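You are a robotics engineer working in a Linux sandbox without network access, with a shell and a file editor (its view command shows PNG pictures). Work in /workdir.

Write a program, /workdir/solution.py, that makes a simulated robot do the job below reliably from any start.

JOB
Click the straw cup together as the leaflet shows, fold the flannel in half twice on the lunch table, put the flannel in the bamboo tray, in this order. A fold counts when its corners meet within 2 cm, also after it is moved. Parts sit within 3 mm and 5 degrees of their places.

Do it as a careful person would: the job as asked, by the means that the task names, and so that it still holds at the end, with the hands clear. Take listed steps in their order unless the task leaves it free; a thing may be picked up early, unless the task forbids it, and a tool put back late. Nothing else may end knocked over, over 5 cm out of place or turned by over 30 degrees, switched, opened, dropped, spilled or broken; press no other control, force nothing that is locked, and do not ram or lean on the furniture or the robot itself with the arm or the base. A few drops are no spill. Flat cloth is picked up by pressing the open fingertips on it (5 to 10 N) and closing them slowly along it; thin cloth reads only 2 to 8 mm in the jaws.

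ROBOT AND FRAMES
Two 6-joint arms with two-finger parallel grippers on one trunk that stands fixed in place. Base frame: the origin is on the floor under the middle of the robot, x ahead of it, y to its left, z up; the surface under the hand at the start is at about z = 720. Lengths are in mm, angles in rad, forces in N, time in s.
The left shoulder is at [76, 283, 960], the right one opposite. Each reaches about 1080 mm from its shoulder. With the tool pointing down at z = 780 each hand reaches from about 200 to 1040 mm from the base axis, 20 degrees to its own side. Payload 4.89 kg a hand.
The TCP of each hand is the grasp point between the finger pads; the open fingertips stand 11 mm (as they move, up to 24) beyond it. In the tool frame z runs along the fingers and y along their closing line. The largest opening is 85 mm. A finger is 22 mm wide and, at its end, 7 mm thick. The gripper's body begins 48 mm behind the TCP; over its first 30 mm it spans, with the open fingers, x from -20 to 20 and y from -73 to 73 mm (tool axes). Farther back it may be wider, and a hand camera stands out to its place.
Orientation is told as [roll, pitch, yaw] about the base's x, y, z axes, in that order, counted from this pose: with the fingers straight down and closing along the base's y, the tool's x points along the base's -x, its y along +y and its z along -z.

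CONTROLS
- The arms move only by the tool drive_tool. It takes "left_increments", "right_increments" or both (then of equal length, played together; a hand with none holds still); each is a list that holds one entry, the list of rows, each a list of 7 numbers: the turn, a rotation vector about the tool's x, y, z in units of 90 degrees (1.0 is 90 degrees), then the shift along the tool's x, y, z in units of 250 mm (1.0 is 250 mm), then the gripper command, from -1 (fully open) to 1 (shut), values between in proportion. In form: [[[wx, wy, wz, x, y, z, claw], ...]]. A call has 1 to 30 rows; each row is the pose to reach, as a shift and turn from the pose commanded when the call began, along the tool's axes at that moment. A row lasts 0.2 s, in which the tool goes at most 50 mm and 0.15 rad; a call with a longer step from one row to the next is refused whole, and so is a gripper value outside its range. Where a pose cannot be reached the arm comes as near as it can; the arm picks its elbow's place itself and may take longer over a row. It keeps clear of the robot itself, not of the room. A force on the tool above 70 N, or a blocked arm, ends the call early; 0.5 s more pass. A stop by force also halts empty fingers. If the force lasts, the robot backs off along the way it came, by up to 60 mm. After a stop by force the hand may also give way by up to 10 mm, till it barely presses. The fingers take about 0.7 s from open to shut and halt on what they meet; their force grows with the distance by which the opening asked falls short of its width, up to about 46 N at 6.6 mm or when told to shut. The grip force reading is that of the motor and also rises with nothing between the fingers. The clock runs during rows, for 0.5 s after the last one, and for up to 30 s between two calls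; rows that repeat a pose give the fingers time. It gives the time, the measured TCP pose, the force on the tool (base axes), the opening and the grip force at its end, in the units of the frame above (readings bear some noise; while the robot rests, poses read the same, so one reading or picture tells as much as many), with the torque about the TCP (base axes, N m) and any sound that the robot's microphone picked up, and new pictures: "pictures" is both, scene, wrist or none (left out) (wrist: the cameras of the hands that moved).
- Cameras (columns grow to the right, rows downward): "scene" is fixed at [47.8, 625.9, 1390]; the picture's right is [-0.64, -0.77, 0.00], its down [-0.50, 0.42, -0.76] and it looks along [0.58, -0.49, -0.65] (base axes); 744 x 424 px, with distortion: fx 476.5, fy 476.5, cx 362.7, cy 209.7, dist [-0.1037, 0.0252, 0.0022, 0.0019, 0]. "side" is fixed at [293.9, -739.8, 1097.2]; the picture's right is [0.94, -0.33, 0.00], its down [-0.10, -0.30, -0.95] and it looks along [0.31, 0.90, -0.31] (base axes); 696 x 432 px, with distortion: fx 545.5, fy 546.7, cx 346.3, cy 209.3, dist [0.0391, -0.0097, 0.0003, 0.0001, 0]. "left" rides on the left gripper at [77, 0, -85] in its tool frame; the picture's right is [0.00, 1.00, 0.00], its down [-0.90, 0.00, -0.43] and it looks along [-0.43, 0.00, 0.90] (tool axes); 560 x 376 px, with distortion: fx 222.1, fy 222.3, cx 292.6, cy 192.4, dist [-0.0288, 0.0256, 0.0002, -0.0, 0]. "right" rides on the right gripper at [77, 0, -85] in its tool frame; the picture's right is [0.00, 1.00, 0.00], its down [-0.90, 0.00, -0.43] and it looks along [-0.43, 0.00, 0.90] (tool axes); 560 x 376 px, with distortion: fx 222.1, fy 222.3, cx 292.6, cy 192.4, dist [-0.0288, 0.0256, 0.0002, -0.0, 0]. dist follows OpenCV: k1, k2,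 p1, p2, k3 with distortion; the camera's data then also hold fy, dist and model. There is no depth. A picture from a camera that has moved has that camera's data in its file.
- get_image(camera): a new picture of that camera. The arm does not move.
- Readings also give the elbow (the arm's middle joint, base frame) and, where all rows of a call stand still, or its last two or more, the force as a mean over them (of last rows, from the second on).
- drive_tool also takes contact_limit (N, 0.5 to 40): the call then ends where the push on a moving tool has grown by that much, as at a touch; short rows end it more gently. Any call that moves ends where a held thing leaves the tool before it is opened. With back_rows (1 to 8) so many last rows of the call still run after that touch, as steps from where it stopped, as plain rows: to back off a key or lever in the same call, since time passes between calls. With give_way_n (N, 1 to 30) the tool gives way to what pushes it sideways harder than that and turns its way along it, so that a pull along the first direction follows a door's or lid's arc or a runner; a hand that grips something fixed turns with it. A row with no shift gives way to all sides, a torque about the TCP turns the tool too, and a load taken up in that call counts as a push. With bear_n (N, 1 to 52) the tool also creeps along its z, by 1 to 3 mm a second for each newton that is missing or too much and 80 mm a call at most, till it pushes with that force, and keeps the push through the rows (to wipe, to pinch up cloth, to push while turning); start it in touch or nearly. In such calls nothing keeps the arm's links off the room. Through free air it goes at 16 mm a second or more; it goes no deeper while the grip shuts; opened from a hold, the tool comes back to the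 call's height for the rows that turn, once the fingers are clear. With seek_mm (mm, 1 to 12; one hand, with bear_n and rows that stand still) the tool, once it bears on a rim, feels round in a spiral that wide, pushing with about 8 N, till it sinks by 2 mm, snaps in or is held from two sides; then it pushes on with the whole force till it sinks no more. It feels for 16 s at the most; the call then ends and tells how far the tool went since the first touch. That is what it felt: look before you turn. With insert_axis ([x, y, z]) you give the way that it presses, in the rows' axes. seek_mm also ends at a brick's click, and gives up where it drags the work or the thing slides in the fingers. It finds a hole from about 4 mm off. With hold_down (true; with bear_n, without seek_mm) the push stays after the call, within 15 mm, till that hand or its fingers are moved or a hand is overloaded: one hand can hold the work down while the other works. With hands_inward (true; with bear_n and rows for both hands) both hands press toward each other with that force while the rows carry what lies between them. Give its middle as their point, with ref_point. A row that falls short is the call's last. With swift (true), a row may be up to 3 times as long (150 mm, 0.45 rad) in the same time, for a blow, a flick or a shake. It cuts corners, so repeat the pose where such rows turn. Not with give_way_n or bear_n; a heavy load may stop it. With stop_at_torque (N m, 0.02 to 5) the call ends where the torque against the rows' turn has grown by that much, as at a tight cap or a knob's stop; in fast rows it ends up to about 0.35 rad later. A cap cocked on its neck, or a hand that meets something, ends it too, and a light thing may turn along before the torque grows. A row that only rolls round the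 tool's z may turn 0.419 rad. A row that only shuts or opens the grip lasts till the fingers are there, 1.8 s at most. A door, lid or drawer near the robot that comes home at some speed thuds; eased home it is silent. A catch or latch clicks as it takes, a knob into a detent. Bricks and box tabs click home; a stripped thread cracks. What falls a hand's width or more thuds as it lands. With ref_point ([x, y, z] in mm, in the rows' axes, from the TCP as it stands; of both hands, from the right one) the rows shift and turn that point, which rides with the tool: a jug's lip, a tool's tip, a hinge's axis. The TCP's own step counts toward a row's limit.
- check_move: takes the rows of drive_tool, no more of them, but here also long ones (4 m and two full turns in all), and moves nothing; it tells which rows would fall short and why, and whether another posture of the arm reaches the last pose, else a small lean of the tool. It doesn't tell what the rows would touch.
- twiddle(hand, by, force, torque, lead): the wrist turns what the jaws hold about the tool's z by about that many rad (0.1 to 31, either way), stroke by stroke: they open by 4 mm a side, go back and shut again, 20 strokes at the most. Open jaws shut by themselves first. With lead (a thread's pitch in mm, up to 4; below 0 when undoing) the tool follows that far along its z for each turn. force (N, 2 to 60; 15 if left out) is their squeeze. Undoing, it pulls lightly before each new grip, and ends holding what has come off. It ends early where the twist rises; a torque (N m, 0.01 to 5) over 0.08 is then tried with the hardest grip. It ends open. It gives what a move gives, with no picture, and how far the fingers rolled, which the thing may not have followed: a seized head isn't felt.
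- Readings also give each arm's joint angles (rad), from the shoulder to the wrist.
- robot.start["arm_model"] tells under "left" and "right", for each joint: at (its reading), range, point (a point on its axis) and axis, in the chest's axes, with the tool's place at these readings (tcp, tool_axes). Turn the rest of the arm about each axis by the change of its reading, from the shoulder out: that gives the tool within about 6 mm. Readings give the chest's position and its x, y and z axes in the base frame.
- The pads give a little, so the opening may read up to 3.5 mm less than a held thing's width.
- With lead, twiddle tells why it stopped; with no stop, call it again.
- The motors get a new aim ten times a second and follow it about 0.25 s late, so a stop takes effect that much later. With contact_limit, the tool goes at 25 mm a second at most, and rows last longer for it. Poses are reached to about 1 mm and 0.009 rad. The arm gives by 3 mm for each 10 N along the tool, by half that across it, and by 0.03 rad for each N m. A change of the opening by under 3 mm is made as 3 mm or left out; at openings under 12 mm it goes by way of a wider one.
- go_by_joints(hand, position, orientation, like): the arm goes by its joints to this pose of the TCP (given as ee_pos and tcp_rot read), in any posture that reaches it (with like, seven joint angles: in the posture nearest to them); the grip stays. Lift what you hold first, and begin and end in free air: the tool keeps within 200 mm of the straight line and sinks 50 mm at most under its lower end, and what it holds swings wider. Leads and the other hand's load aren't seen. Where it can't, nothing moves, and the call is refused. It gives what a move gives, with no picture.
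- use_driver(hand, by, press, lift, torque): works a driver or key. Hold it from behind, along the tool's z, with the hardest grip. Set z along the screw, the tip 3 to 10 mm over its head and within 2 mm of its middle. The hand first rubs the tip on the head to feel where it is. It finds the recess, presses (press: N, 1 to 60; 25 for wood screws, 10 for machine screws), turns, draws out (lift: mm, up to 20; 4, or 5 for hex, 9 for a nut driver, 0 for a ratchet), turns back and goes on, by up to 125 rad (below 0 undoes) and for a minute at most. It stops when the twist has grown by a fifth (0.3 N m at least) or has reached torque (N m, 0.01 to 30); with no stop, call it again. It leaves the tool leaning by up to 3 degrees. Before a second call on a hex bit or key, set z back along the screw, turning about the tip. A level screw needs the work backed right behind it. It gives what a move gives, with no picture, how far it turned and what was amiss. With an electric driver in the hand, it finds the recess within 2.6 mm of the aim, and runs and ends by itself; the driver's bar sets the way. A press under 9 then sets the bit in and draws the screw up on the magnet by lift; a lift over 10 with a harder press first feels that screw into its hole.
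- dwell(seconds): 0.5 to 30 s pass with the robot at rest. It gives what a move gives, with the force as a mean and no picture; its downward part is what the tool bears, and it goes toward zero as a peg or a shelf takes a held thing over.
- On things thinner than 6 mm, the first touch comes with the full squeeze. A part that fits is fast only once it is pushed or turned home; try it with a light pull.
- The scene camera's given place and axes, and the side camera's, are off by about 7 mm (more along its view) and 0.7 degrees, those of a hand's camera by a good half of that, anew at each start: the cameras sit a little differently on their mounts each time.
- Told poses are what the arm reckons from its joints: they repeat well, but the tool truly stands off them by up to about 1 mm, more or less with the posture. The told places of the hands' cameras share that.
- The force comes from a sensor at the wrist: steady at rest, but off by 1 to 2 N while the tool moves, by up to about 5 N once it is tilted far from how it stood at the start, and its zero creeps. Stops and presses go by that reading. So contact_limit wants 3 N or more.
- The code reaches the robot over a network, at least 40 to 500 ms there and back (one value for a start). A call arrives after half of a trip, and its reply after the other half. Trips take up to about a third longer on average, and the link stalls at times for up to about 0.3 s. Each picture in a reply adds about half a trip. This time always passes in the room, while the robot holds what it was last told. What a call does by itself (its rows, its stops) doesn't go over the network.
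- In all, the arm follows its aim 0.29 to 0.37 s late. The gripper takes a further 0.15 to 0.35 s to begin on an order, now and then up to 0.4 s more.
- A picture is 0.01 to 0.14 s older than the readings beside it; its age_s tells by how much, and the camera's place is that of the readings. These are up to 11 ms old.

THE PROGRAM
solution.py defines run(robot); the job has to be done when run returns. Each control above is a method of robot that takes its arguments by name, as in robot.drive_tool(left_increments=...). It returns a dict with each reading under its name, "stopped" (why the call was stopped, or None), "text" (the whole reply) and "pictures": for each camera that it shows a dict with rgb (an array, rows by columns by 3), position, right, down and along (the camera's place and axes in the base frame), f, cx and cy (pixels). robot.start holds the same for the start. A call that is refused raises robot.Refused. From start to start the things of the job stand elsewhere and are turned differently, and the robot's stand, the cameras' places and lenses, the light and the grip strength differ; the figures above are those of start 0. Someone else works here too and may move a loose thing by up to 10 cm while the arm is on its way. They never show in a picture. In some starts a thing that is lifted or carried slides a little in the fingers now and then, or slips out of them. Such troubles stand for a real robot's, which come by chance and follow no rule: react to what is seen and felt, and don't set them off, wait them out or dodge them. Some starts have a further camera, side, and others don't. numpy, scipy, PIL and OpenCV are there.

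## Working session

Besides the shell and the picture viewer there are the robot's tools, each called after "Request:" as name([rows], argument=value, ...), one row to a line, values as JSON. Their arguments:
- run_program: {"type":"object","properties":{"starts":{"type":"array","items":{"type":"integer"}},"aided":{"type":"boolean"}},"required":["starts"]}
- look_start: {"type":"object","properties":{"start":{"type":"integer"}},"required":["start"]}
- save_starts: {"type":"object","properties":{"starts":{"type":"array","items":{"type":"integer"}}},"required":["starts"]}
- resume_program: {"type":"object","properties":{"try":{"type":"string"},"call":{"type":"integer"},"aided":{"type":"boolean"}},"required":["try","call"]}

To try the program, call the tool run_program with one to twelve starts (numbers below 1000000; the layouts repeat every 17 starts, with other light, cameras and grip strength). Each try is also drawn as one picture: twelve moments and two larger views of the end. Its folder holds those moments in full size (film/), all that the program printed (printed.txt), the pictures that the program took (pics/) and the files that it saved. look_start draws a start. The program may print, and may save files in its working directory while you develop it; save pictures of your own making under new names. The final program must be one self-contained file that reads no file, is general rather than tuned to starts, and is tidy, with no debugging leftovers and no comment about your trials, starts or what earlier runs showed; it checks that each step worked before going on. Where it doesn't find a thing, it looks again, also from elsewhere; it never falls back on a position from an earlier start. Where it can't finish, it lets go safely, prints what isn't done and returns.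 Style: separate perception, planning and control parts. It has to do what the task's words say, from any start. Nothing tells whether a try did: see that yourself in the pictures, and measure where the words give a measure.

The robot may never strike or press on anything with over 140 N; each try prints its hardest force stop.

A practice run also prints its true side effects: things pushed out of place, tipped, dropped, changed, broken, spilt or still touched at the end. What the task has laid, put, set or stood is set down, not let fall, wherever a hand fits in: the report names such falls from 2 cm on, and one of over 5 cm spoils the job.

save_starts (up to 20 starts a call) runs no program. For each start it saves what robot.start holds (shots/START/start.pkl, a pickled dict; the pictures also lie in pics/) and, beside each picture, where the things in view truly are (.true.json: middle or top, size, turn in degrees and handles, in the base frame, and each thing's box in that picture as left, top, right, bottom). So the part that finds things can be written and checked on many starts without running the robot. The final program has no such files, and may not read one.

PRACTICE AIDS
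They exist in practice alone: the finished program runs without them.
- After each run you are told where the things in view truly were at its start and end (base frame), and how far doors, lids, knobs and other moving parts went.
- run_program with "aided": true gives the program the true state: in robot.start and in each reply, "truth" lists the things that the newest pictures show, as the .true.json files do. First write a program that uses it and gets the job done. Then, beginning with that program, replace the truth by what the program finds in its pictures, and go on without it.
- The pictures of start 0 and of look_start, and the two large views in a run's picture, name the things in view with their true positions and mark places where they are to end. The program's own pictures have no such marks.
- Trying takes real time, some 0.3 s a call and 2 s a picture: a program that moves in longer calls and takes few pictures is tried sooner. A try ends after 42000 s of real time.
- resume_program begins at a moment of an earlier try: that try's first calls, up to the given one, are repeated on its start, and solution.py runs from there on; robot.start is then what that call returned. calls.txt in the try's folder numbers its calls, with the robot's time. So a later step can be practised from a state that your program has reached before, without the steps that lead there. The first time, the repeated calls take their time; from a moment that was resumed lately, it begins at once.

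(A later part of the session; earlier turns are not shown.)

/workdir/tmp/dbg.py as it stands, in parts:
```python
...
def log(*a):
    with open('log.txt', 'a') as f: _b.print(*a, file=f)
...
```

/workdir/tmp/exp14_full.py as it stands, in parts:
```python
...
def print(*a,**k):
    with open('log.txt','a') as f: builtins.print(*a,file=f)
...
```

Request:
run_program(starts=[136,137,138,139,141,143,147,148,149,150,151,152], aided=true)

```text
start 136: the program ran to its end; ended at 308 s after 103 calls; force stops 0; side effects: none; picture: runs/028_start136/film.png
truly, at the start (base frame, mm): two-handled cup holder middle [649.0, -45.0, 756.0], turned -11.0 degrees; white cup liner middle [646.0, -169.0, 773.0], turned -93.0 degrees; purple name band middle [639.0, -264.0, 735.0], turned -93.0 degrees; blue straw middle [644.0, -342.0, 790.0], turned -93.0 degrees; yellow cup lid middle [556.0, -168.0, 742.0], turned -93.0 degrees; pink mouthpiece middle [548.0, -252.0, 743.0], turned -93.0 degrees; green straw cover middle [549.0, -322.0, 762.0], turned -93.0 degrees; flannel middle [595.0, 195.0, 738.0], its own corners [[499.0, 207.0, 723.0], [582.0, 133.0, 723.0], [771.0, 226.0, 723.0], [561.0, 301.0, 725.0]], 38% lying open; lunch table top [750.0, 100.0, 720.0], turned 180.0 degrees; cloth tray top [519.0, 421.0, 725.0], turned -70.0 degrees; bamboo tray middle [519.0, 421.0, 729.0], turned -70.0 degrees; cup parts board middle [598.0, -245.0, 742.0], turned -93.0 degrees; straw cup leaflet middle [914.0, 163.0, 853.0], turned -75.0 degrees
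truly, at the end (base frame, mm): two-handled cup holder middle [448.0, -428.0, 756.0], turned -90.0 degrees; white cup liner middle [646.0, -169.0, 773.0], turned -93.0 degrees; purple name band middle [639.0, -264.0, 735.0], turned -93.0 degrees; blue straw middle [644.0, -342.0, 790.0], turned -93.0 degrees; yellow cup lid middle [556.0, -168.0, 742.0], turned -93.0 degrees; pink mouthpiece middle [548.0, -252.0, 743.0], turned -93.0 degrees; green straw cover middle [549.0, -322.0, 762.0], turned -93.0 degrees; flannel middle [520.0, 412.0, 736.0], its own corners [[554.0, 500.0, 728.0], [545.0, 494.0, 751.0], [558.0, 498.0, 739.0], [560.0, 502.0, 733.0]], 27% lying open; lunch table top [750.0, 100.0, 720.0], turned 180.0 degrees; cloth tray top [519.0, 421.0, 725.0], turned -70.0 degrees; bamboo tray middle [519.0, 421.0, 729.0], turned -70.0 degrees; cup parts board middle [598.0, -245.0, 742.0], turned -93.0 degrees; straw cup leaflet middle [914.0, 163.0, 853.0], turned -75.0 degrees

start 137: the program ran to its end; ended at 383 s after 141 calls; force stops 0; side effects: none; picture: runs/028_start137/film.png
truly, at the start (base frame, mm): two-handled cup holder middle [673.0, -20.0, 756.0], turned 111.0 degrees; white cup liner middle [690.0, -167.0, 773.0], turned -90.0 degrees; purple name band middle [687.0, -263.0, 735.0], turned -90.0 degrees; blue straw middle [695.0, -340.0, 790.0], turned -90.0 degrees; yellow cup lid middle [600.0, -170.0, 742.0], turned -90.0 degrees; pink mouthpiece middle [595.0, -255.0, 743.0], turned -90.0 degrees; green straw cover middle [600.0, -325.0, 762.0], turned -90.0 degrees; flannel middle [645.0, 195.0, 738.0], its own corners [[549.0, 207.0, 723.0], [632.0, 133.0, 723.0], [821.0, 226.0, 723.0],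 [611.0, 301.0, 725.0]], 38% lying open; lunch table top [800.0, 100.0, 720.0], turned 180.0 degrees; cloth tray top [665.0, 436.0, 725.0], turned -86.0 degrees; cup parts board middle [645.0, -245.0, 742.0], turned -90.0 degrees; bamboo tray middle [665.0, 436.0, 729.0], turned -86.0 degrees
truly, at the end (base frame, mm): two-handled cup holder middle [497.0, -420.0, 756.0], turned 90.0 degrees; white cup liner middle [690.0, -167.0, 773.0], turned -90.0 degrees; purple name band middle [687.0, -263.0, 735.0], turned -90.0 degrees; blue straw middle [695.0, -340.0, 790.0], turned -90.0 degrees; yellow cup lid middle [600.0, -170.0, 742.0], turned -90.0 degrees; pink mouthpiece middle [595.0, -255.0, 743.0], turned -90.0 degrees; green straw cover middle [600.0, -325.0, 762.0], turned -90.0 degrees; flannel middle [727.0, 81.0, 726.0], its own corners [[701.0, 230.0, 723.0], [691.0, -59.0, 723.0], [620.0, -65.0, 723.0], [650.0, 230.0, 723.0]], 61% lying open; lunch table top [800.0, 100.0, 720.0], turned 180.0 degrees; cloth tray top [665.0, 436.0, 725.0], turned -86.0 degrees; cup parts board middle [645.0, -245.0, 742.0], turned -90.0 degrees; straw cup leaflet middle [968.0, 19.0, 853.0], turned -102.0 degrees

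start 138: the program ran to its end; ended at 381 s after 136 calls; force stops 0; side effects: face cloth is still touched; picture: runs/028_start138/film.png
truly, at the start (base frame, mm): two-handled cup holder middle [623.0, -55.0, 756.0], turned -2.0 degrees; white cup liner middle [590.0, -217.0, 773.0], turned -90.0 degrees; purple name band middle [587.0, -313.0, 735.0], turned -90.0 degrees; blue straw middle [595.0, -390.0, 790.0], turned -90.0 degrees; yellow cup lid middle [500.0, -220.0, 742.0], turned -90.0 degrees; pink mouthpiece middle [495.0, -305.0, 743.0], turned -90.0 degrees; green straw cover middle [500.0, -375.0, 762.0], turned -90.0 degrees; flannel middle [545.0, 143.0, 740.0], its own corners [[450.0, 157.0, 723.0], [532.0, 83.0, 723.0], [719.0, 176.0, 723.0], [507.0, 241.0, 757.0]], 35% lying open; lunch table top [700.0, 50.0, 720.0], turned 180.0 degrees; cloth tray top [563.0, 322.0, 725.0], turned -93.0 degrees; cup parts board middle [545.0, -295.0, 742.0], turned -90.0 degrees; bamboo tray middle [563.0, 322.0, 729.0], turned -93.0 degrees; straw cup leaflet middle [868.0, 147.0, 853.0], turned -104.0 degrees
truly, at the end (base frame, mm): two-handled cup holder middle [397.0, -470.0, 756.0], turned -90.0 degrees; white cup liner middle [595.0, -233.0, 773.0], turned -95.0 degrees; purple name band middle [587.0, -313.0, 735.0], turned -90.0 degrees; blue straw middle [595.0, -390.0, 790.0], turned -90.0 degrees; yellow cup lid middle [500.0, -220.0, 742.0], turned -90.0 degrees; pink mouthpiece middle [495.0, -305.0, 743.0], turned -90.0 degrees; green straw cover middle [500.0, -375.0, 762.0], turned -90.0 degrees; flannel middle [439.0, 6.0, 1005.0], its own corners [[454.0, 108.0, 1064.0], [445.0, -119.0, 1076.0], [451.0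, -105.0, 1046.0], [454.0, 117.0, 1058.0]], 20% lying open; lunch table top [700.0, 50.0, 720.0], turned 180.0 degrees; cloth tray top [563.0, 322.0, 725.0], turned -93.0 degrees; cup parts board middle [545.0, -295.0, 742.0], turned -90.0 degrees; bamboo tray middle [563.0, 322.0, 729.0], turned -93.0 degrees

start 139: the program ran to its end; ended at 313 s after 103 calls; force stops 0; side effects: none; picture: runs/028_start139/film.png
truly, at the start (base frame, mm): two-handled cup holder middle [764.0, -62.0, 756.0], turned -139.0 degrees; white cup liner middle [761.0, -222.0, 773.0], turned -95.0 degrees; purple name band middle [750.0, -317.0, 735.0], turned -95.0 degrees; blue straw middle [752.0, -395.0, 790.0], turned -95.0 degrees; yellow cup lid middle [671.0, -218.0, 742.0], turned -95.0 degrees; pink mouthpiece middle [659.0, -302.0, 743.0], turned -95.0 degrees; green straw cover middle [658.0, -372.0, 762.0], turned -95.0 degrees; flannel middle [695.0, 145.0, 738.0], its own corners [[599.0, 157.0, 723.0], [682.0, 83.0, 723.0], [871.0, 176.0, 723.0], [661.0, 251.0, 725.0]], 38% lying open; lunch table top [850.0, 50.0, 720.0], turned 180.0 degrees; cloth tray top [612.0, 354.0, 725.0], turned -65.0 degrees; cup parts board middle [710.0, -296.0, 742.0], turned -95.0 degrees; bamboo tray middle [612.0, 354.0, 729.0], turned -65.0 degrees
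truly, at the end (base frame, mm): two-handled cup holder middle [547.0, -480.0, 756.0], turned -90.0 degrees; white cup liner middle [761.0, -222.0, 773.0], turned -95.0 degrees; purple name band middle [750.0, -317.0, 735.0], turned -95.0 degrees; blue straw middle [752.0, -395.0, 790.0], turned -95.0 degrees; yellow cup lid middle [671.0, -218.0, 742.0], turned -95.0 degrees; pink mouthpiece middle [659.0, -302.0, 743.0], turned -95.0 degrees; green straw cover middle [658.0, -372.0, 762.0], turned -95.0 degrees; flannel middle [610.0, 347.0, 738.0], its own corners [[637.0, 436.0, 728.0], [652.0, 424.0, 749.0], [638.0, 430.0, 740.0], [653.0, 438.0, 728.0]], 26% lying open; lunch table top [850.0, 50.0, 720.0], turned 180.0 degrees; cloth tray top [612.0, 354.0, 725.0], turned -65.0 degrees; bamboo tray middle [612.0, 354.0, 729.0], turned -65.0 degrees; cup parts board middle [710.0, -296.0, 742.0], turned -95.0 degrees

start 141: the program ran to its end; ended at 285 s after 102 calls; force stops 0; side effects: none; picture: runs/028_start141/film.png
truly, at the start (base frame, mm): two-handled cup holder middle [703.0, -32.0, 756.0], turned 85.0 degrees; white cup liner middle [746.0, -168.0, 773.0], turned -94.0 degrees; purple name band middle [736.0, -263.0, 735.0], turned -94.0 degrees; blue straw middle [739.0, -341.0, 790.0], turned -94.0 degrees; yellow cup lid middle [656.0, -165.0, 742.0], turned -94.0 degrees; pink mouthpiece middle [645.0, -249.0, 743.0], turned -94.0 degrees; green straw cover middle [645.0, -319.0, 762.0], turned -94.0 degrees; flannel middle [696.0, 194.0, 739.0], its own corners [[600.0, 207.0, 723.0], [682.0, 133.0, 723.0], [871.0, 224.0, 723.0], [663.0, 288.0, 757.0]], 36% lying open; lunch table top [850.0, 100.0, 720.0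], turned 180.0 degrees; cloth tray top [705.0, 381.0, 725.0], turned -86.0 degrees; cup parts board middle [696.0, -243.0, 742.0], turned -94.0 degrees; bamboo tray middle [705.0, 381.0, 729.0], turned -86.0 degrees
truly, at the end (base frame, mm): two-handled cup holder middle [547.0, -426.0, 756.0], turned 90.0 degrees; white cup liner middle [746.0, -168.0, 773.0], turned -94.0 degrees; purple name band middle [736.0, -263.0, 735.0], turned -94.0 degrees; blue straw middle [739.0, -341.0, 790.0], turned -94.0 degrees; yellow cup lid middle [656.0, -165.0, 742.0], turned -94.0 degrees; pink mouthpiece middle [645.0, -249.0, 743.0], turned -94.0 degrees; green straw cover middle [645.0, -319.0, 762.0], turned -94.0 degrees; flannel middle [709.0, 380.0, 737.0], its own corners [[766.0, 453.0, 728.0], [759.0, 452.0, 746.0], [773.0, 449.0, 737.0], [774.0, 449.0, 731.0]], 26% lying open; lunch table top [850.0, 100.0, 720.0], turned 180.0 degrees; cloth tray top [705.0, 381.0, 725.0], turned -86.0 degrees; bamboo tray middle [705.0, 381.0, 729.0], turned -86.0 degrees; cup parts board middle [696.0, -243.0, 742.0], turned -94.0 degrees; straw cup leaflet middle [1005.0, 68.0, 853.0], turned -102.0 degrees

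start 143: the program ran to its end; ended at 384 s after 111 calls; force stops 0; side effects: face cloth is still touched; picture: runs/028_start143/film.png
truly, at the start (base frame, mm): two-handled cup holder middle [690.0, -163.0, 756.0], turned 174.0 degrees; white cup liner middle [690.0, -317.0, 773.0], turned -90.0 degrees; purple name band middle [731.0, -418.0, 734.0], turned -90.0 degrees; blue straw middle [695.0, -490.0, 790.0], turned -90.0 degrees; yellow cup lid middle [600.0, -320.0, 742.0], turned -90.0 degrees; pink mouthpiece middle [755.0, -325.0, 728.0], turned -67.0 degrees; green straw cover middle [600.0, -475.0, 762.0], turned -90.0 degrees; flannel middle [646.0, 38.0, 741.0], its own corners [[523.0, 43.0, 729.0], [632.0, -13.0, 723.0], [795.0, 11.0, 724.0], [627.0, 156.0, 728.0]], 34% lying open; lunch table top [800.0, -50.0, 720.0], turned 180.0 degrees; cloth tray top [647.0, 211.0, 725.0], turned -79.0 degrees; bamboo tray middle [647.0, 211.0, 729.0], turned -79.0 degrees; cup parts board middle [645.0, -395.0, 742.0], turned -90.0 degrees
truly, at the end (base frame, mm): two-handled cup holder middle [497.0, -572.0, 756.0], turned 90.0 degrees; white cup liner middle [632.0, -399.0, 773.0], turned -90.0 degrees; purple name band middle [731.0, -418.0, 734.0], turned -90.0 degrees; blue straw middle [695.0, -490.0, 790.0], turned -90.0 degrees; yellow cup lid middle [600.0, -320.0, 742.0], turned -90.0 degrees; pink mouthpiece middle [755.0, -325.0, 728.0], turned -67.0 degrees; green straw cover middle [600.0, -475.0, 762.0], turned -90.0 degrees; flannel middle [542.0, -56.0, 748.0], its own corners [[478.0, 41.0, 729.0], [477.0, -30.0, 808.0], [493.0, -53.0, 818.0], [475.0, 39.0, 723.0]], 30% lying open; lunch table top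 [800.0, -50.0, 720.0], turned 180.0 degrees; cloth tray top [647.0, 211.0, 725.0], turned -79.0 degrees; cup parts board middle [645.0, -395.0, 742.0], turned -90.0 degrees; bamboo tray middle [647.0, 211.0, 729.0], turned -79.0 degrees

start 147: the program ran to its end; ended at 347 s after 137 calls; force stops 0; side effects: none; picture: runs/028_start147/film.png
truly, at the start (base frame, mm): two-handled cup holder middle [714.0, -121.0, 756.0], turned 93.0 degrees; white cup liner middle [740.0, -267.0, 773.0], turned -90.0 degrees; purple name band middle [737.0, -363.0, 735.0], turned -90.0 degrees; blue straw middle [745.0, -440.0, 790.0], turned -90.0 degrees; yellow cup lid middle [650.0, -270.0, 742.0], turned -90.0 degrees; pink mouthpiece middle [645.0, -355.0, 743.0], turned -90.0 degrees; green straw cover middle [650.0, -425.0, 762.0], turned -90.0 degrees; flannel middle [695.0, 95.0, 738.0], its own corners [[599.0, 107.0, 723.0], [682.0, 33.0, 723.0], [871.0, 126.0, 723.0], [661.0, 201.0, 725.0]], 38% lying open; lunch table top [850.0, 0.0, 720.0], turned 180.0 degrees; cloth tray top [718.0, 350.0, 725.0], turned -112.0 degrees; cup parts board middle [695.0, -345.0, 742.0], turned -90.0 degrees; bamboo tray middle [718.0, 350.0, 729.0], turned -112.0 degrees
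truly, at the end (base frame, mm): two-handled cup holder middle [547.0, -523.0, 756.0], turned 90.0 degrees; white cup liner middle [740.0, -267.0, 773.0], turned -90.0 degrees; purple name band middle [737.0, -363.0, 735.0], turned -90.0 degrees; blue straw middle [745.0, -440.0, 790.0], turned -90.0 degrees; yellow cup lid middle [650.0, -270.0, 742.0], turned -90.0 degrees; pink mouthpiece middle [645.0, -355.0, 743.0], turned -90.0 degrees; green straw cover middle [650.0, -425.0, 762.0], turned -90.0 degrees; flannel middle [704.0, 355.0, 742.0], its own corners [[686.0, 433.0, 728.0], [664.0, 434.0, 750.0], [674.0, 445.0, 735.0], [670.0, 431.0, 729.0]], 26% lying open; lunch table top [850.0, 0.0, 720.0], turned 180.0 degrees; cloth tray top [739.0, 483.0, 725.0], turned -110.0 degrees; bamboo tray middle [739.0, 483.0, 729.0], turned -110.0 degrees; cup parts board middle [695.0, -345.0, 742.0], turned -90.0 degrees
Not done: put the flannel in the tray (the outer finger does not get down to the table).

start 148: the program ran to its end; ended at 315 s after 104 calls; force stops 0; side effects: none; picture: runs/028_start148/film.png
truly, at the start (base frame, mm): two-handled cup holder middle [682.0, 9.0, 756.0], turned -168.0 degrees; white cup liner middle [690.0, -117.0, 773.0], turned -90.0 degrees; purple name band middle [687.0, -213.0, 735.0], turned -90.0 degrees; blue straw middle [695.0, -290.0, 790.0], turned -90.0 degrees; yellow cup lid middle [600.0, -120.0, 742.0], turned -90.0 degrees; pink mouthpiece middle [595.0, -205.0, 743.0], turned -90.0 degrees; green straw cover middle [600.0, -275.0, 762.0], turned -90.0 degrees; flannel middle [645.0, 245.0, 740.0], its own corners [[550.0, 258.0, 723.0], [632.0, 183.0, 723.0], [820.0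, 278.0, 723.0], [613.0, 352.0, 741.0]], 37% lying open; lunch table top [800.0, 150.0, 720.0], turned 180.0 degrees; cloth tray top [576.0, 444.0, 725.0], turned -111.0 degrees; cup parts board middle [645.0, -195.0, 742.0], turned -90.0 degrees; bamboo tray middle [576.0, 444.0, 729.0], turned -111.0 degrees
truly, at the end (base frame, mm): two-handled cup holder middle [497.0, -369.0, 756.0], turned -91.0 degrees; white cup liner middle [690.0, -117.0, 773.0], turned -90.0 degrees; purple name band middle [687.0, -213.0, 735.0], turned -90.0 degrees; blue straw middle [695.0, -290.0, 790.0], turned -90.0 degrees; yellow cup lid middle [600.0, -120.0, 742.0], turned -90.0 degrees; pink mouthpiece middle [595.0, -205.0, 743.0], turned -90.0 degrees; green straw cover middle [600.0, -275.0, 762.0], turned -90.0 degrees; flannel middle [561.0, 443.0, 738.0], its own corners [[538.0, 529.0, 728.0], [536.0, 519.0, 745.0], [538.0, 536.0, 739.0], [536.0, 534.0, 734.0]], 27% lying open; lunch table top [800.0, 150.0, 720.0], turned 180.0 degrees; cloth tray top [583.0, 466.0, 725.0], turned -109.0 degrees; bamboo tray middle [583.0, 466.0, 729.0], turned -109.0 degrees; cup parts board middle [645.0, -195.0, 742.0], turned -90.0 degrees; straw cup leaflet middle [982.0, 232.0, 853.0], turned -81.0 degrees

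start 149: the program ran to its end; ended at 299 s after 102 calls; force stops 0; side effects: none; picture: runs/028_start149/film.png
truly, at the start (base frame, mm): two-handled cup holder middle [603.0, -72.0, 756.0], turned 84.0 degrees; white cup liner middle [640.0, -217.0, 773.0], turned -90.0 degrees; purple name band middle [637.0, -313.0, 735.0], turned -90.0 degrees; blue straw middle [645.0, -390.0, 790.0], turned -90.0 degrees; yellow cup lid middle [550.0, -220.0, 742.0], turned -90.0 degrees; pink mouthpiece middle [545.0, -305.0, 743.0], turned -90.0 degrees; green straw cover middle [550.0, -375.0, 762.0], turned -90.0 degrees; flannel middle [595.0, 145.0, 738.0], its own corners [[499.0, 157.0, 723.0], [582.0, 83.0, 723.0], [771.0, 176.0, 723.0], [561.0, 251.0, 725.0]], 38% lying open; lunch table top [750.0, 50.0, 720.0], turned 180.0 degrees; cloth tray top [535.0, 386.0, 725.0], turned -96.0 degrees; cup parts board middle [595.0, -295.0, 742.0], turned -90.0 degrees; bamboo tray middle [535.0, 386.0, 729.0], turned -96.0 degrees
truly, at the end (base frame, mm): two-handled cup holder middle [447.0, -473.0, 756.0], turned 90.0 degrees; white cup liner middle [640.0, -217.0, 773.0], turned -90.0 degrees; purple name band middle [637.0, -313.0, 735.0], turned -90.0 degrees; blue straw middle [645.0, -390.0, 790.0], turned -90.0 degrees; yellow cup lid middle [550.0, -220.0, 742.0], turned -90.0 degrees; pink mouthpiece middle [545.0, -305.0, 743.0], turned -90.0 degrees; green straw cover middle [550.0, -375.0, 762.0], turned -90.0 degrees; flannel middle [535.0, 380.0, 738.0], its own corners [[484.0, 459.0, 728.0], [474.0, 460.0, 745.0], [480.0, 448.0, 739.0], [483.0, 453.0, 733.0]], 26% lying open; lunch table top [750.0, 50.0, 720.0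], turned 180.0 degrees; cloth tray top [535.0, 386.0, 725.0], turned -96.0 degrees; bamboo tray middle [535.0, 386.0, 729.0], turned -96.0 degrees; cup parts board middle [595.0, -295.0, 742.0], turned -90.0 degrees

start 150: the program ran to its end; ended at 377 s after 116 calls; force stops 0; side effects: none; picture: runs/028_start150/film.png
truly, at the start (base frame, mm): two-handled cup holder middle [623.0, -137.0, 756.0], turned 17.0 degrees; white cup liner middle [640.0, -267.0, 773.0], turned -90.0 degrees; purple name band middle [637.0, -363.0, 735.0], turned -90.0 degrees; blue straw middle [645.0, -440.0, 790.0], turned -90.0 degrees; yellow cup lid middle [550.0, -270.0, 742.0], turned -90.0 degrees; pink mouthpiece middle [699.0, -269.0, 728.0], turned -23.0 degrees; green straw cover middle [550.0, -425.0, 762.0], turned -90.0 degrees; flannel middle [596.0, 94.0, 739.0], its own corners [[500.0, 107.0, 723.0], [582.0, 33.0, 723.0], [770.0, 128.0, 723.0], [566.0, 199.0, 724.0]], 36% lying open; lunch table top [750.0, 0.0, 720.0], turned 180.0 degrees; cloth tray top [584.0, 306.0, 725.0], turned -105.0 degrees; cup parts board middle [595.0, -345.0, 742.0], turned -90.0 degrees; bamboo tray middle [584.0, 306.0, 729.0], turned -105.0 degrees; straw cup leaflet middle [914.0, 86.0, 853.0], turned -83.0 degrees
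truly, at the end (base frame, mm): two-handled cup holder middle [446.0, -485.0, 756.0], turned 90.0 degrees; white cup liner middle [640.0, -267.0, 773.0], turned -90.0 degrees; purple name band middle [637.0, -363.0, 735.0], turned -90.0 degrees; blue straw middle [645.0, -440.0, 790.0], turned -90.0 degrees; yellow cup lid middle [550.0, -270.0, 742.0], turned -90.0 degrees; pink mouthpiece middle [699.0, -269.0, 728.0], turned -23.0 degrees; green straw cover middle [550.0, -425.0, 762.0], turned -90.0 degrees; flannel middle [586.0, 302.0, 737.0], its own corners [[657.0, 364.0, 728.0], [644.0, 368.0, 751.0], [651.0, 364.0, 740.0], [665.0, 358.0, 728.0]], 26% lying open; lunch table top [750.0, 0.0, 720.0], turned 180.0 degrees; cloth tray top [584.0, 306.0, 725.0], turned -105.0 degrees; bamboo tray middle [584.0, 306.0, 729.0], turned -105.0 degrees; cup parts board middle [595.0, -345.0, 742.0], turned -90.0 degrees; straw cup leaflet middle [914.0, 86.0, 853.0], turned -83.0 degrees

start 151: the program ran to its end; ended at 288 s after 103 calls; force stops 0; side effects: none; picture: runs/028_start151/film.png
truly, at the start (base frame, mm): two-handled cup holder middle [709.0, -54.0, 756.0], turned 176.0 degrees; white cup liner middle [690.0, -167.0, 773.0], turned -90.0 degrees; purple name band middle [687.0, -263.0, 735.0], turned -90.0 degrees; blue straw middle [695.0, -340.0, 790.0], turned -90.0 degrees; yellow cup lid middle [600.0, -170.0, 742.0], turned -90.0 degrees; pink mouthpiece middle [595.0, -255.0, 743.0], turned -90.0 degrees; green straw cover middle [600.0, -325.0, 762.0], turned -90.0 degrees; flannel middle [645.0, 195.0, 739.0], its own corners [[550.0, 207.0, 723.0], [632.0, 133.0, 723.0], [819.0, 223.0, 723.0], [607.0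, 297.0, 740.0]], 36% lying open; lunch table top [800.0, 100.0, 720.0], turned 180.0 degrees; cloth tray top [599.0, 415.0, 725.0], turned -111.0 degrees; cup parts board middle [645.0, -245.0, 742.0], turned -90.0 degrees; bamboo tray middle [599.0, 415.0, 729.0], turned -111.0 degrees
truly, at the end (base frame, mm): two-handled cup holder middle [497.0, -420.0, 756.0], turned 90.0 degrees; white cup liner middle [690.0, -167.0, 773.0], turned -90.0 degrees; purple name band middle [687.0, -263.0, 735.0], turned -90.0 degrees; blue straw middle [695.0, -340.0, 790.0], turned -90.0 degrees; yellow cup lid middle [600.0, -170.0, 742.0], turned -90.0 degrees; pink mouthpiece middle [595.0, -255.0, 743.0], turned -90.0 degrees; green straw cover middle [600.0, -325.0, 762.0], turned -90.0 degrees; flannel middle [587.0, 408.0, 740.0], its own corners [[570.0, 488.0, 728.0], [558.0, 492.0, 747.0], [558.0, 504.0, 734.0], [564.0, 497.0, 730.0]], 26% lying open; lunch table top [800.0, 100.0, 720.0], turned 180.0 degrees; cloth tray top [599.0, 415.0, 725.0], turned -111.0 degrees; bamboo tray middle [599.0, 415.0, 729.0], turned -111.0 degrees; cup parts board middle [645.0, -245.0, 742.0], turned -90.0 degrees; straw cup leaflet middle [974.0, 219.0, 853.0], turned -77.0 degrees

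start 152: the program ran to its end; ended at 297 s after 103 calls; force stops 0; side effects: none; picture: runs/028_start152/film.png
truly, at the start (base frame, mm): two-handled cup holder middle [776.0, -101.0, 756.0], turned -129.0 degrees; white cup liner middle [755.0, -272.0, 773.0], turned -96.0 degrees; purple name band middle [742.0, -367.0, 735.0], turned -96.0 degrees; blue straw middle [742.0, -445.0, 790.0], turned -96.0 degrees; yellow cup lid middle [665.0, -265.0, 742.0], turned -96.0 degrees; pink mouthpiece middle [651.0, -349.0, 743.0], turned -96.0 degrees; green straw cover middle [649.0, -419.0, 762.0], turned -96.0 degrees; flannel middle [695.0, 95.0, 738.0], its own corners [[599.0, 107.0, 723.0], [682.0, 33.0, 723.0], [871.0, 126.0, 723.0], [661.0, 201.0, 725.0]], 38% lying open; lunch table top [850.0, 0.0, 720.0], turned 180.0 degrees; cloth tray top [654.0, 338.0, 725.0], turned -57.0 degrees; cup parts board middle [702.0, -345.0, 742.0], turned -96.0 degrees; bamboo tray middle [654.0, 338.0, 729.0], turned -57.0 degrees
truly, at the end (base frame, mm): two-handled cup holder middle [547.0, -526.0, 756.0], turned -90.0 degrees; white cup liner middle [755.0, -272.0, 773.0], turned -96.0 degrees; purple name band middle [742.0, -367.0, 735.0], turned -96.0 degrees; blue straw middle [742.0, -445.0, 790.0], turned -96.0 degrees; yellow cup lid middle [665.0, -265.0, 742.0], turned -96.0 degrees; pink mouthpiece middle [651.0, -349.0, 743.0], turned -96.0 degrees; green straw cover middle [649.0, -419.0, 762.0], turned -96.0 degrees; flannel middle [650.0, 332.0, 737.0], its own corners [[681.0, 419.0, 728.0], [667.0, 424.0, 741.0], [687.0, 422.0, 737.0], [678.0, 419.0, 733.0]], 28% lying open; lunch table top [850.0, 0.0, 720.0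], turned 180.0 degrees; cloth tray top [654.0, 338.0, 725.0], turned -57.0 degrees; bamboo tray middle [654.0, 338.0, 729.0], turned -57.0 degrees; cup parts board middle [702.0, -345.0, 742.0], turned -96.0 degrees
```

```bash
cd /workdir; python3 tmp/fs2.py 028 | cut -c1-300; python3 tmp/fs5.py 028 | grep "held\|seen" | cut -c4-100
```

```text
028_start136 0DRAG_LIFT:35 
   spread: (0.38 t55) (0.42 t50) f5/1 g3.4 f4/-1 g5.7 (1.0 t12 [293,298,298,298]r7) (1.0 t12 [293,298,298,298]r7) 
   fold_o: f4/-0 f6/1 g2.7 g0,10 s-1,13 t22 [294,149,300,142]r8 
   fold_a: f7/-0 g7.2 MAX 11 [[1,-1],[-5,1],[-5,-10]] z[3,9,15,28] t30 [149,133,145,140]r9 
   put_in: f14/-1 g11.0 MAX 17 [[-1,6],[-3,3],[-2,-11]] z[8,13,19,31] t33 [145,147,151,155]r7
028_start137 1DRAG_LIFT:27 
   spread: (0.38 t55) (0.39 t50) f5/0 g3.6 f4/-0 g5.6 (1.0 t11 [297,302,300,298]r8) (1.0 t11 [297,302,300,298]r8) 
   fold_o: f4/-1 f6/1 g2.3 g-9,1 s-4,24 t21 [296,148,306,147]r5 
   fold_a: f8/7 f8/7 f8/7 !! get down to the table 
   spread: (0.52 t21) f9/-0 g5.6 f7/-1 g6.4 (0.46 t34) !!nnel does not lie flat 
   spread: (0.46 t34) (0.46 t34) f8/0 g6.0 f7/-1 g6.8 (0.61 t37) !!nnel does not lie flat 
   spread: (0.61 t37) !!!! CAP
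028_start138 2DRAG_LIFT:35 
   spread: (0.35 t54) (0.38 t49) f9/0 g3.5 f4/-0 g4.9 (1.0 t12 [292,296,297,296]r7) (1.0 t12 [292,296,297,296]r7) 
   fold_o: f4/-0 f5/0 g3.2 g-4,9 s1,21 t23 [293,147,301,144]r7 
   fold_a: f8/7 f8/7 f8/7 !! get down to the table 
   spread: (0.51 t22) f7/-0 g6.4 f7/-1 g6.4 (0.53 t28) !!nnel does not lie flat 
   spread: (0.53 t28) (0.52 t24) f7/-0 g5.5 f7/-0 g4.9 !!!! CAP
028_start139 3DRAG_LIFT:27 
   spread: (0.38 t55) (0.38 t53) f4/-0 g4.1 f4/-0 g5.4 (1.0 t9 [295,298,294,295]r7) (1.0 t9 [295,298,294,295]r7) 
   fold_o: f5/0 f5/-1 g3.7 g-5,15 s7,23 t22 [306,154,297,138]r16 
   fold_a: f7/0 g7.5 MAX 21 [[-5,7],[-7,-3],[-21,4]] z[3,4,14,27] t42 [145,135,147,143]r9 
   put_in: f16/1 g12.9 MAX 19 [[-4,16],[-6,-1],[-17,9]] z[8,8,20,29] t40 [143,150,147,151]r9
028_start141 5DRAG_LIFT:35 
   spread: (0.36 t55) (0.4 t50) f5/0 g4.4 f3/-1 g4.0 (1.0 t13 [290,296,295,296]r9) (1.0 t13 [290,296,295,296]r9) 
   fold_o: f4/-0 f5/0 g2.8 g-3,14 s3,15 t22 [297,147,295,143]r9 
   fold_a: f7/-1 g6.8 MAX 11 [[0,4],[-5,3],[-10,-1]] z[3,10,16,28] t39 [150,138,146,137]r5 
   put_in: f14/-1 g12.0 MAX 15 [[-5,8],[-5,7],[0,-7]] z[8,11,17,26] t33 [139,149,156,153]r10
028_start143 7DRAG_LIFT:27 
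   spread: (0.34 t56) (0.36 t53) f10/-0 g6.4 f4/0 g6.4 (0.84 t33 [321,299,197,307]r24) !!nnel does not lie flat 
   spread: (0.84 t33 [316,293,194,302]r22) (0.68 t36) f4/-0 g5.1 f4/-0 g4.8 (1.0 t18 [298,303,302,301]r9) (1.0 t18 [298,303,302,301]r9) 
   fold_o: f5/0 f5/-0 g2.9 g-3,14 s2,20 t21 [304,151,306,146]r10 
   fold_a: f7/-0 g7.2 !!!! CAP
028_start147 11DRAG_LIFT:35 
   spread: (0.38 t55) (0.43 t50) f4/-0 g4.5 f3/-1 g5.6 (1.0 t10 [299,298,299,302]r9) (1.0 t10 [299,298,299,302]r9) 
   fold_o: f4/-1 f5/-0 g3.5 g3,6 s-9,5 t17 [297,145,302,148]r5 
   fold_a: f7/-1 g8.3 MAX 24 [[4,-9],[-2,7],[4,-16]] z[3,7,15,24] t33 [165,146,147,148]r11 
   put_in: f13/-1 g12.0 MAX 24 [[12,-9],[13,5],[22,-10]] z[8,10,18,30] t46 [160,148,147,151]r27 f26/4 f29/4 f31/4 !! get down to the table 
   put_in: f27/4 f28/4 f30/4 !! get down to the table
028_start148 12DRAG_LIFT:27 
   spread: (0.37 t55) (0.42 t52) f4/-1 g5.5 f4/-1 g5.5 (1.0 t11 [295,300,298,295]r7) (1.0 t11 [295,300,298,295]r7) 
   fold_o: f4/-1 f4/-1 g2.9 g-2,3 s-2,17 t19 [297,146,300,144]r5 
   fold_a: f7/-0 g7.6 MAX 16 [[0,0],[-5,-3],[3,-16]] z[3,13,17,25] t32 [147,151,143,150]r6 
   put_in: f15/1 g10.8 MAX 17 [[4,3],[3,6],[-3,-10]] z[8,14,19,25] t40 [159,164,160,148]r8
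028_start149 13DRAG_LIFT:35 
   spread: (0.38 t55) (0.42 t50) f4/-0 g3.6 f4/-1 g6.5 (1.0 t11 [298,300,301,304]r8) (1.0 t11 [298,300,300,304]r8) 
   fold_o: f5/0 f5/-0 g2.7 g-4,4 s-7,28 t24 [294,147,304,148]r5 
   fold_a: f7/-0 g8.8 MAX 14 [[-2,-7],[-3,-13],[-3,-3]] z[3,8,14,18] t34 [142,157,144,151]r8 
   put_in: f14/-0 g12.1 MAX 13 [[0,-6],[2,-11],[10,-1]] z[8,13,19,25] t38 [137,152,154,149]r12
028_start150 14DRAG_LIFT:27 
   spread: (0.36 t55) (0.38 t51) f4/-1 g3.6 f4/-0 g5.6 (1.0 t10 [284,288,286,291]r7) (1.0 t10 [284,288,286,291]r7) 
   fold_o: f5/-0 f4/-1 g4.0 g-6,14 s1,22 t24 [287,143,286,137]r10 
   fold_a: f7/0 g6.9 MAX 13 [[-5,3],[-4,-7],[-10,-9]] z[3,8,14,24] t40 [141,129,137,139]r6 
   put_in: f15/1 g11.9 MAX 23 [[-6,8],[0,-6],[3,-13]] z[8,8,20,31] t40 [147,152,151,153]r12
028_start151 15DRAG_LIFT:35 
   spread: (0.36 t55) (0.42 t50) f4/-1 g4.3 f4/-0 g5.9 (1.0 t12 [298,304,302,297]r10) (1.0 t12 [298,304,302,297]r10) 
   fold_o: f4/-0 f5/-0 g2.4 g3,20 s4,17 t21 [304,151,306,154]r11 
   fold_a: f7/-0 g7.3 MAX 14 [[4,4],[6,8],[-3,-3]] z[3,8,14,28] t34 [162,139,149,154]r13 
   put_in: f13/-1 g11.6 MAX 20 [[10,5],[18,8],[12,-2]] z[8,10,14,27] t47 [169,150,139,141]r13
028_start152 16DRAG_LIFT:27 
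   spread: (0.38 t55) (0.4 t50) f7/-0 g4.0 f4/-0 g8.4 (1.0 t17 [294,300,298,295]r9) (1.0 t17 [294,300,298,295]r9) 
   fold_o: f4/-0 f5/-1 g4.4 g-2,7 s-4,17 t29 [288,144,299,145]r16 
   fold_a: f7/-1 g9.2 MAX 21 [[-2,-3],[-2,7],[4,-13]] z[3,9,14,25] t36 [160,149,143,147]r7 
   put_in: f14/-1 g12.0 MAX 20 [[1,-3],[0,7],[11,-10]] z[8,13,17,21] t38 [146,152,157,162]r17
1 held    near [[2,0],[1,-1]]       L [2,-3,30]      g5.3   R [-3,0,17]      g2.7
1 seen    near [[0,0],[2,-1]]       L [-16,11,9]     g85.1  R [-10,-20,9]    g85.1
2 held    left [[-1,-1],[0,-1]]     3rd [-47,-5,54]    top [-30,-16,16]   g7.2
2 seen    left [[-1,-1],[-2,-1]]    3rd [-47,24,15]    top [-47,13,28]    g85.1
1 held    near [[1,0],[0,0]]        L [2,-4,26]      g4.4   R [-1,3,18]      g2.3
1 seen    near [[-3,-1],[0,0]]      L [-11,3,16]     g85.2  R [2,-8,12]      g85.2
1 held    near [[2,-1],[1,0]]       L [2,-4,17]      g4.9   R [-4,0,16]      g3.2
1 seen    near [[-1,-2],[1,-1]]     L [-16,9,18]     g85.3  R [-10,-15,22]   g85.3
1 held    near [[1,-2],[4,-3]]      L [2,-3,25]      g4.8   R [-3,0,17]      g3.7
1 seen    near [[-4,-3],[6,-4]]     L [-18,14,9]     g84.7  R [-10,-15,19]   g85.3
2 held    left [[0,-3],[0,-3]]      3rd [-50,16,43]    top [-23,-16,15]   g7.5
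2 seen    left [[-1,-6],[-1,-6]]    3rd [-52,7,14]     top [-38,14,27]    g84.7
1 held    near [[2,-1],[3,-1]]      L [2,-3,19]      g3.6   R [6,7,33]       g2.8
1 seen    near [[1,-1],[3,-2]]      L [-16,12,17]    g84.8  R [-11,-23,9]    g85.2
2 held    left [[0,-1],[-1,-1]]     3rd [-48,-8,52]    top [-32,-15,19]   g6.8
2 seen    left [[0,-1],[-3,0]]      3rd [-50,19,16]    top [-45,16,28]    g85.2
1 held    near [[0,0],[0,0]]        L [-2,0,27]      g2.4   R [3,3,37]       g2.9
1 seen    near [[0,1],[-1,0]]       L [-11,9,9]      g84.8  R [-12,-13,7]    g84.8
2 held    left [[0,0],[0,0]]        3rd [-46,3,52]     top [-28,-1,36]    g7.2
1 held    near [[1,0],[0,0]]        L [2,-2,28]      g4.5   R [3,5,29]       g3.5
1 seen    near [[2,0],[0,0]]        L [-16,2,8]      g85.1  R [-7,-25,10]    g85.1
2 held    left [[0,-3],[-1,-3]]     3rd [-50,-10,39]   top [-40,-16,25]   g8.3
2 seen    left [[-1,-6],[-2,-6]]    3rd [-48,31,15]    top [-54,8,24]     g85.1
1 held    near [[1,0],[2,-1]]       L [3,-4,19]      g4.8   R [-2,0,21]      g2.9
1 seen    near [[0,-1],[2,-1]]      L [-17,8,18]     g85.2  R [-2,-17,11]    g85.2
2 held    left [[-1,-1],[-1,-1]]    3rd [-45,-8,52]    top [-36,-19,15]   g7.6
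2 seen    left [[-1,-1],[-3,1]]     3rd [-46,19,17]    top [-53,6,25]     g85.2
1 held    near [[1,0],[0,0]]        L [3,-4,34]      g2.7   R [-2,2,18]      g2.7
1 seen    near [[-1,0],[0,0]]       L [-12,2,9]      g85.2  R [-3,-1,9]      g85.2
2 held    left [[-1,-2],[-1,-2]]    3rd [-44,1,46]     top [-28,-18,25]   g8.8
2 seen    left [[-1,-3],[-2,-3]]    3rd [-47,11,14]    top [-48,21,18]    g84.8
1 held    near [[2,0],[1,1]]        L [0,-1,28]      g4.3   R [-2,1,17]      g4.0
1 seen    near [[0,0],[1,0]]        L [-16,17,10]    g85.1  R [-17,-17,17]   g85.1
2 held    left [[-1,-2],[-1,-1]]    3rd [-53,18,49]    top [-29,-15,15]   g6.9
2 seen    left [[-1,-2],[-2,0]]     3rd [-52,19,14]    top [-46,17,24]    g84.8
1 held    near [[1,0],[0,-1]]       L [5,-4,27]      g4.9   R [0,2,26]       g2.4
1 seen    near [[1,-1],[1,-1]]      L [-19,11,10]    g85.3  R [-18,-16,4]    g85.3
2 held    left [[0,0],[0,0]]        3rd [-49,-1,53]    top [-23,-16,14]   g7.3
2 seen    left [[0,0],[-1,0]]       3rd [-50,22,14]    top [-41,11,28]    g84.8
1 held    near [[0,0],[0,0]]        L [5,-4,41]      g4.4   R [-2,1,18]      g4.4
1 seen    near [[0,0],[0,-1]]       L [-14,7,9]      g85.2  R [-7,-17,11]    g85.2
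2 held    left [[0,-2],[0,-1]]      3rd [-42,-17,39]   top [-35,-14,17]   g9.2
2 seen    left [[0,-4],[0,-3]]      3rd [-46,33,14]    top [-52,13,25]    g85.2
```

```bash
cd /workdir; for s in 147 148; do grep -n ">> put_in_tray" -A36 runs/028_start$s/log.txt | grep -v "feel\|stopped in" | head -28 | cut -c1-170; done; ls runs/028_start147/pics | grep png | tail -12 | tr '\n' ' '; python3 - <<'E'
import glob,re,numpy as np
for d in sorted(glob.glob('/workdir/runs/02[78]_*')):
    t=open(d+'/log.txt').read(); i=t.index('>> fold_once')
    C=np.array(eval(re.findall(r'CLOTH seen (\[\[.*?\]\])',t[:i])[-1]))
    m=re.findall(r'>> observe right \[([-\d.]+), ([-\d.]+)',t[:i])[-1]; edge=float(m[0])-245; line=float(m[1])
    print(d[-8:], 'x',C[:,0].min()-edge,C[:,0].max()-edge,'y',round(C[:,1].min()-line),round(C[:,1].max()-line),'mid',round(C[:,1].mean()-line))
E
```

```text
160:>> put_in_tray
161->> find_tray
162-   250.0 r n14 [617.0, -485.0, 260.0] > [617.2, -485.6, 260.5] y-0 l0 F[-0.5, -0.1, -0.2] g85.1/0.0  
163-   252.2 l n7 [746.4, 305.0, 305.1] > [746.5, 304.4, 305.2] y-0 l8 F[-0.7, 0.2, 0.1] g85.1/0.0 wrist  
164-<< find_rectangle (.) Rect([718.2, 346.9, 18.0] 67.5)
165-<< find_tray  Rect([718.2, 346.9, 18.0] 67.5)
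166-   TRUE tray ([718.0, 350.0, 729.0], 68.0)
167->> pinch .
168-   255.7 l n11 [569.4, 66.1, 54.0] > [568.1, 66.1, 53.6] y46 l6 F[-0.2, 0.7, 0.3] g85.1/0.1  
170-   256.9 l n2 [569.4, 66.1, 38.0] > [569.1, 66.7, 37.3] y46 l6 F[0.1, 0.4, -0.3] g85.1/0.2  
172-   260.4 l n2 [569.2, 66.4, 25.7] > [568.2, 66.1, 25.4] y46 l16 F[-0.2, 0.4, -0.6] g85.1/0.1  
175-   268.5 l n30 [582.3, 53.9, 25.2] > [582.1, 54.2, 28.5] y46 l17 F[-3.5, 4.0, 7.8] g38.4/1.8  
176-   275.1 l n25 [588.8, 47.8, 27.8] > [589.2, 46.7, 29.2] y46 l31 F[-0.3, 1.5, 4.0] g12.0/32.4  
177-   276.2 l n2 [588.8, 47.8, 42.8] > [589.0, 47.7, 42.0] y46 l30 F[-0.2, 0.5, -1.3] g12.0/31.6  
178-<< pinch  13.45
179-   278.2 l n6 [598.2, 38.8, 61.9] > [599.0, 38.4, 62.4] y46 l9 F[0.0, -0.4, -0.9] g11.2/29.8  
180-   280.2 l n6 [618.5, 145.9, 71.9] > [619.0, 146.1, 71.7] y37 l10 F[-0.4, -0.1, -1.0] g11.2/29.0 wrist  
181-   CLOTH drag [[616.0, 154.0, 48.0], [605.0, 141.0, 88.0], [619.0, 155.0, 62.0], [607.0, 146.0, 54.0]] open 0.2 top 98.0 c [624.0, 129.0] max 20
182-   TRAY [718.0, 350.0, 729.0]
183-   282.2 l n6 [687.0, 236.8, 71.9] > [686.7, 236.0, 71.3] y28 l10 F[-0.2, -1.5, -0.5] g11.2/29.9 wrist  
184-   CLOTH drag [[685.0, 245.0, 48.0], [673.0, 234.0, 88.0], [689.0, 245.0, 62.0], [675.0, 238.0, 54.0]] open 0.19 top 98.0 c [684.0, 212.0] max 19
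185-   TRAY [718.0, 350.0, 729.0]
186-   284.3 l n6 [723.5, 333.1, 61.9] > [723.4, 332.1, 63.1] y23 l9 F[-0.2, -3.4, 4.8] g11.2/29.1 wrist  
187-   CLOTH drag [[723.0, 341.0, 40.0], [709.0, 331.0, 79.0], [727.0, 340.0, 53.0], [712.0, 335.0, 46.0]] open 0.2 top 90.0 c [722.0, 303.0] max 20
188-   TRAY [741.0, 434.0, 729.0]
189-   285.7 l n3 [714.7, 370.1, 45.9] > [716.9, 367.8, 56.8] y23 l9 F[-0.6, -6.8, 25.1] g11.2/29.9 wrist  
190-   CLOTH drag [[717.0, 377.0, 34.0], [702.0, 367.0, 73.0], [720.0, 376.0, 47.0], [706.0, 371.0, 40.0]] open 0.2 top 83.0 c [718.0, 338.0] max 20
191-   TRAY [739.0, 464.0, 729.0]
161:>> put_in_tray
162->> find_tray
163-   264.7 r n14 [567.0, -335.0, 260.0] > [566.0, -334.5, 258.6] y0 l0 F[-0.3, 0.1, 0.4] g85.2/0.0  
164-   267.1 l n7 [696.4, 455.0, 305.1] > [695.3, 455.8, 303.2] y-0 l8 F[0.1, -0.4, -0.3] g85.2/0.1 wrist  
165-<< find_rectangle (.) Rect([567.4, 438.7, 18.0] 70.0)
166-<< find_tray  Rect([567.4, 438.7, 18.0] 70.0)
167-   TRUE tray ([576.0, 444.0, 729.0], 69.0)
168->> pinch .
169-   271.0 l n11 [508.9, 223.0, 54.0] > [508.8, 221.7, 55.0] y47 l6 F[0.0, -0.2, 0.3] g85.2/0.1  
171-   272.3 l n2 [508.9, 223.0, 38.0] > [509.4, 222.1, 39.4] y47 l6 F[0.4, -0.2, 0.1] g85.2/0.0  
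173-   276.6 l n2 [508.6, 223.2, 27.0] > [507.8, 223.5, 27.2] y47 l16 F[0.3, -0.1, 1.5] g85.2/0.1  
176-   284.9 l n30 [522.0, 210.9, 26.6] > [522.8, 210.8, 28.6] y47 l17 F[-1.4, 0.7, 5.5] g38.9/1.0  
177-   291.4 l n25 [528.5, 204.9, 29.1] > [529.2, 204.8, 30.4] y47 l30 F[-0.1, 0.4, 3.7] g12.0/25.2  
178-   293.3 l n2 [528.5, 204.9, 44.1] > [529.4, 204.7, 44.7] y47 l30 F[0.5, 0.0, 0.3] g10.8/40.7  
179-<< pinch  14.75
180-   295.4 l n6 [538.1, 196.1, 63.2] > [538.1, 195.7, 63.8] y47 l10 F[0.4, -0.1, -1.0] g10.3/41.2  
181-   297.6 l n6 [533.1, 277.8, 65.2] > [532.9, 277.6, 65.6] y39 l10 F[0.1, -0.1, -0.8] g10.3/40.8 wrist  
182-   CLOTH drag [[531.0, 286.0, 44.0], [526.0, 271.0, 73.0], [532.0, 284.0, 57.0], [531.0, 284.0, 50.0]] open 0.2 top 89.0 c [542.0, 260.0] max 16
183-   TRAY [576.0, 444.0, 729.0]
184-   299.9 l n6 [558.0, 353.1, 65.2] > [558.1, 352.8, 65.7] y31 l10 F[0.2, -1.4, 0.4] g10.3/40.8 wrist  
185-   CLOTH drag [[557.0, 361.0, 44.0], [549.0, 347.0, 73.0], [558.0, 360.0, 57.0], [557.0, 360.0, 51.0]] open 0.2 top 89.0 c [553.0, 327.0] max 16
186-   TRAY [582.0, 461.0, 729.0]
187-   302.2 l n6 [566.1, 430.7, 63.2] > [566.0, 430.7, 63.3] y25 l10 F[0.1, -0.3, -0.2] g10.3/41.3 wrist  
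188-   CLOTH drag [[566.0, 439.0, 41.0], [557.0, 426.0, 71.0], [567.0, 437.0, 54.0], [566.0, 437.0, 48.0]] open 0.21 top 87.0 c [570.0, 407.0] max 16
189-   TRAY [583.0, 466.0, 729.0]
190-   303.9 l n3 [556.9, 458.5, 47.2] > [556.6, 458.2, 48.2] y25 l10 F[-0.4, -0.3, 2.7] g10.0/40.5 wrist  
191-   CLOTH drag [[556.0, 467.0, 26.0], [547.0, 453.0, 56.0], [558.0, 465.0, 39.0], [557.0, 465.0, 33.0]] open 0.21 top 72.0 c [562.0, 434.0] max 17
192-   TRAY [583.0, 466.0, 729.0]
106_left.png 107_left.png 108_left.png 112_right.png 114_left.png 126_left.png 127_left.png 128_left.png 129_left.png 131_left.png 133_left.png 152_left.png start119 x 93.0 388.0 y -153 147 mid -4
start120 x 102.0 398.0 y -170 127 mid -23
start121 x 94.0 391.0 y -161 133 mid -14
start122 x 95.0 402.0 y -187 104 mid -40
start124 x 95.0 401.0 y -182 114 mid -32
start126 x 100.0 399.0 y -169 138 mid -20
start130 x 94.0 380.0 y -119 178 mid 28
start131 x 93.0 393.0 y -168 127 mid -21
start132 x 83.0 372.0 y -146 154 mid 2
start133 x 80.0 381.0 y -157 135 mid -11
start134 x 77.0 368.0 y -152 152 mid 0
start135 x 109.0 400.0 y -164 133 mid -17
start136 x 84.0 383.0 y -149 144 mid -3
start137 x 101.0 400.0 y -171 122 mid -24
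start138 x 83.0 395.0 y -178 122 mid -28
start139 x 95.0 396.0 y -166 128 mid -17
start141 x 71.0 386.0 y -164 144 mid -11
start143 x 78.0 369.0 y -159 139 mid -7
start147 x 95.0 389.0 y -159 141 mid -10
start148 x 85.0 384.0 y -144 149 mid 2
start149 x 105.0 400.0 y -161 135 mid -15
start150 x 78.0 373.0 y -142 152 mid 4
start151 x 98.0 398.0 y -160 131 mid -16
start152 x 99.0 397.0 y -158 134 mid -14
```

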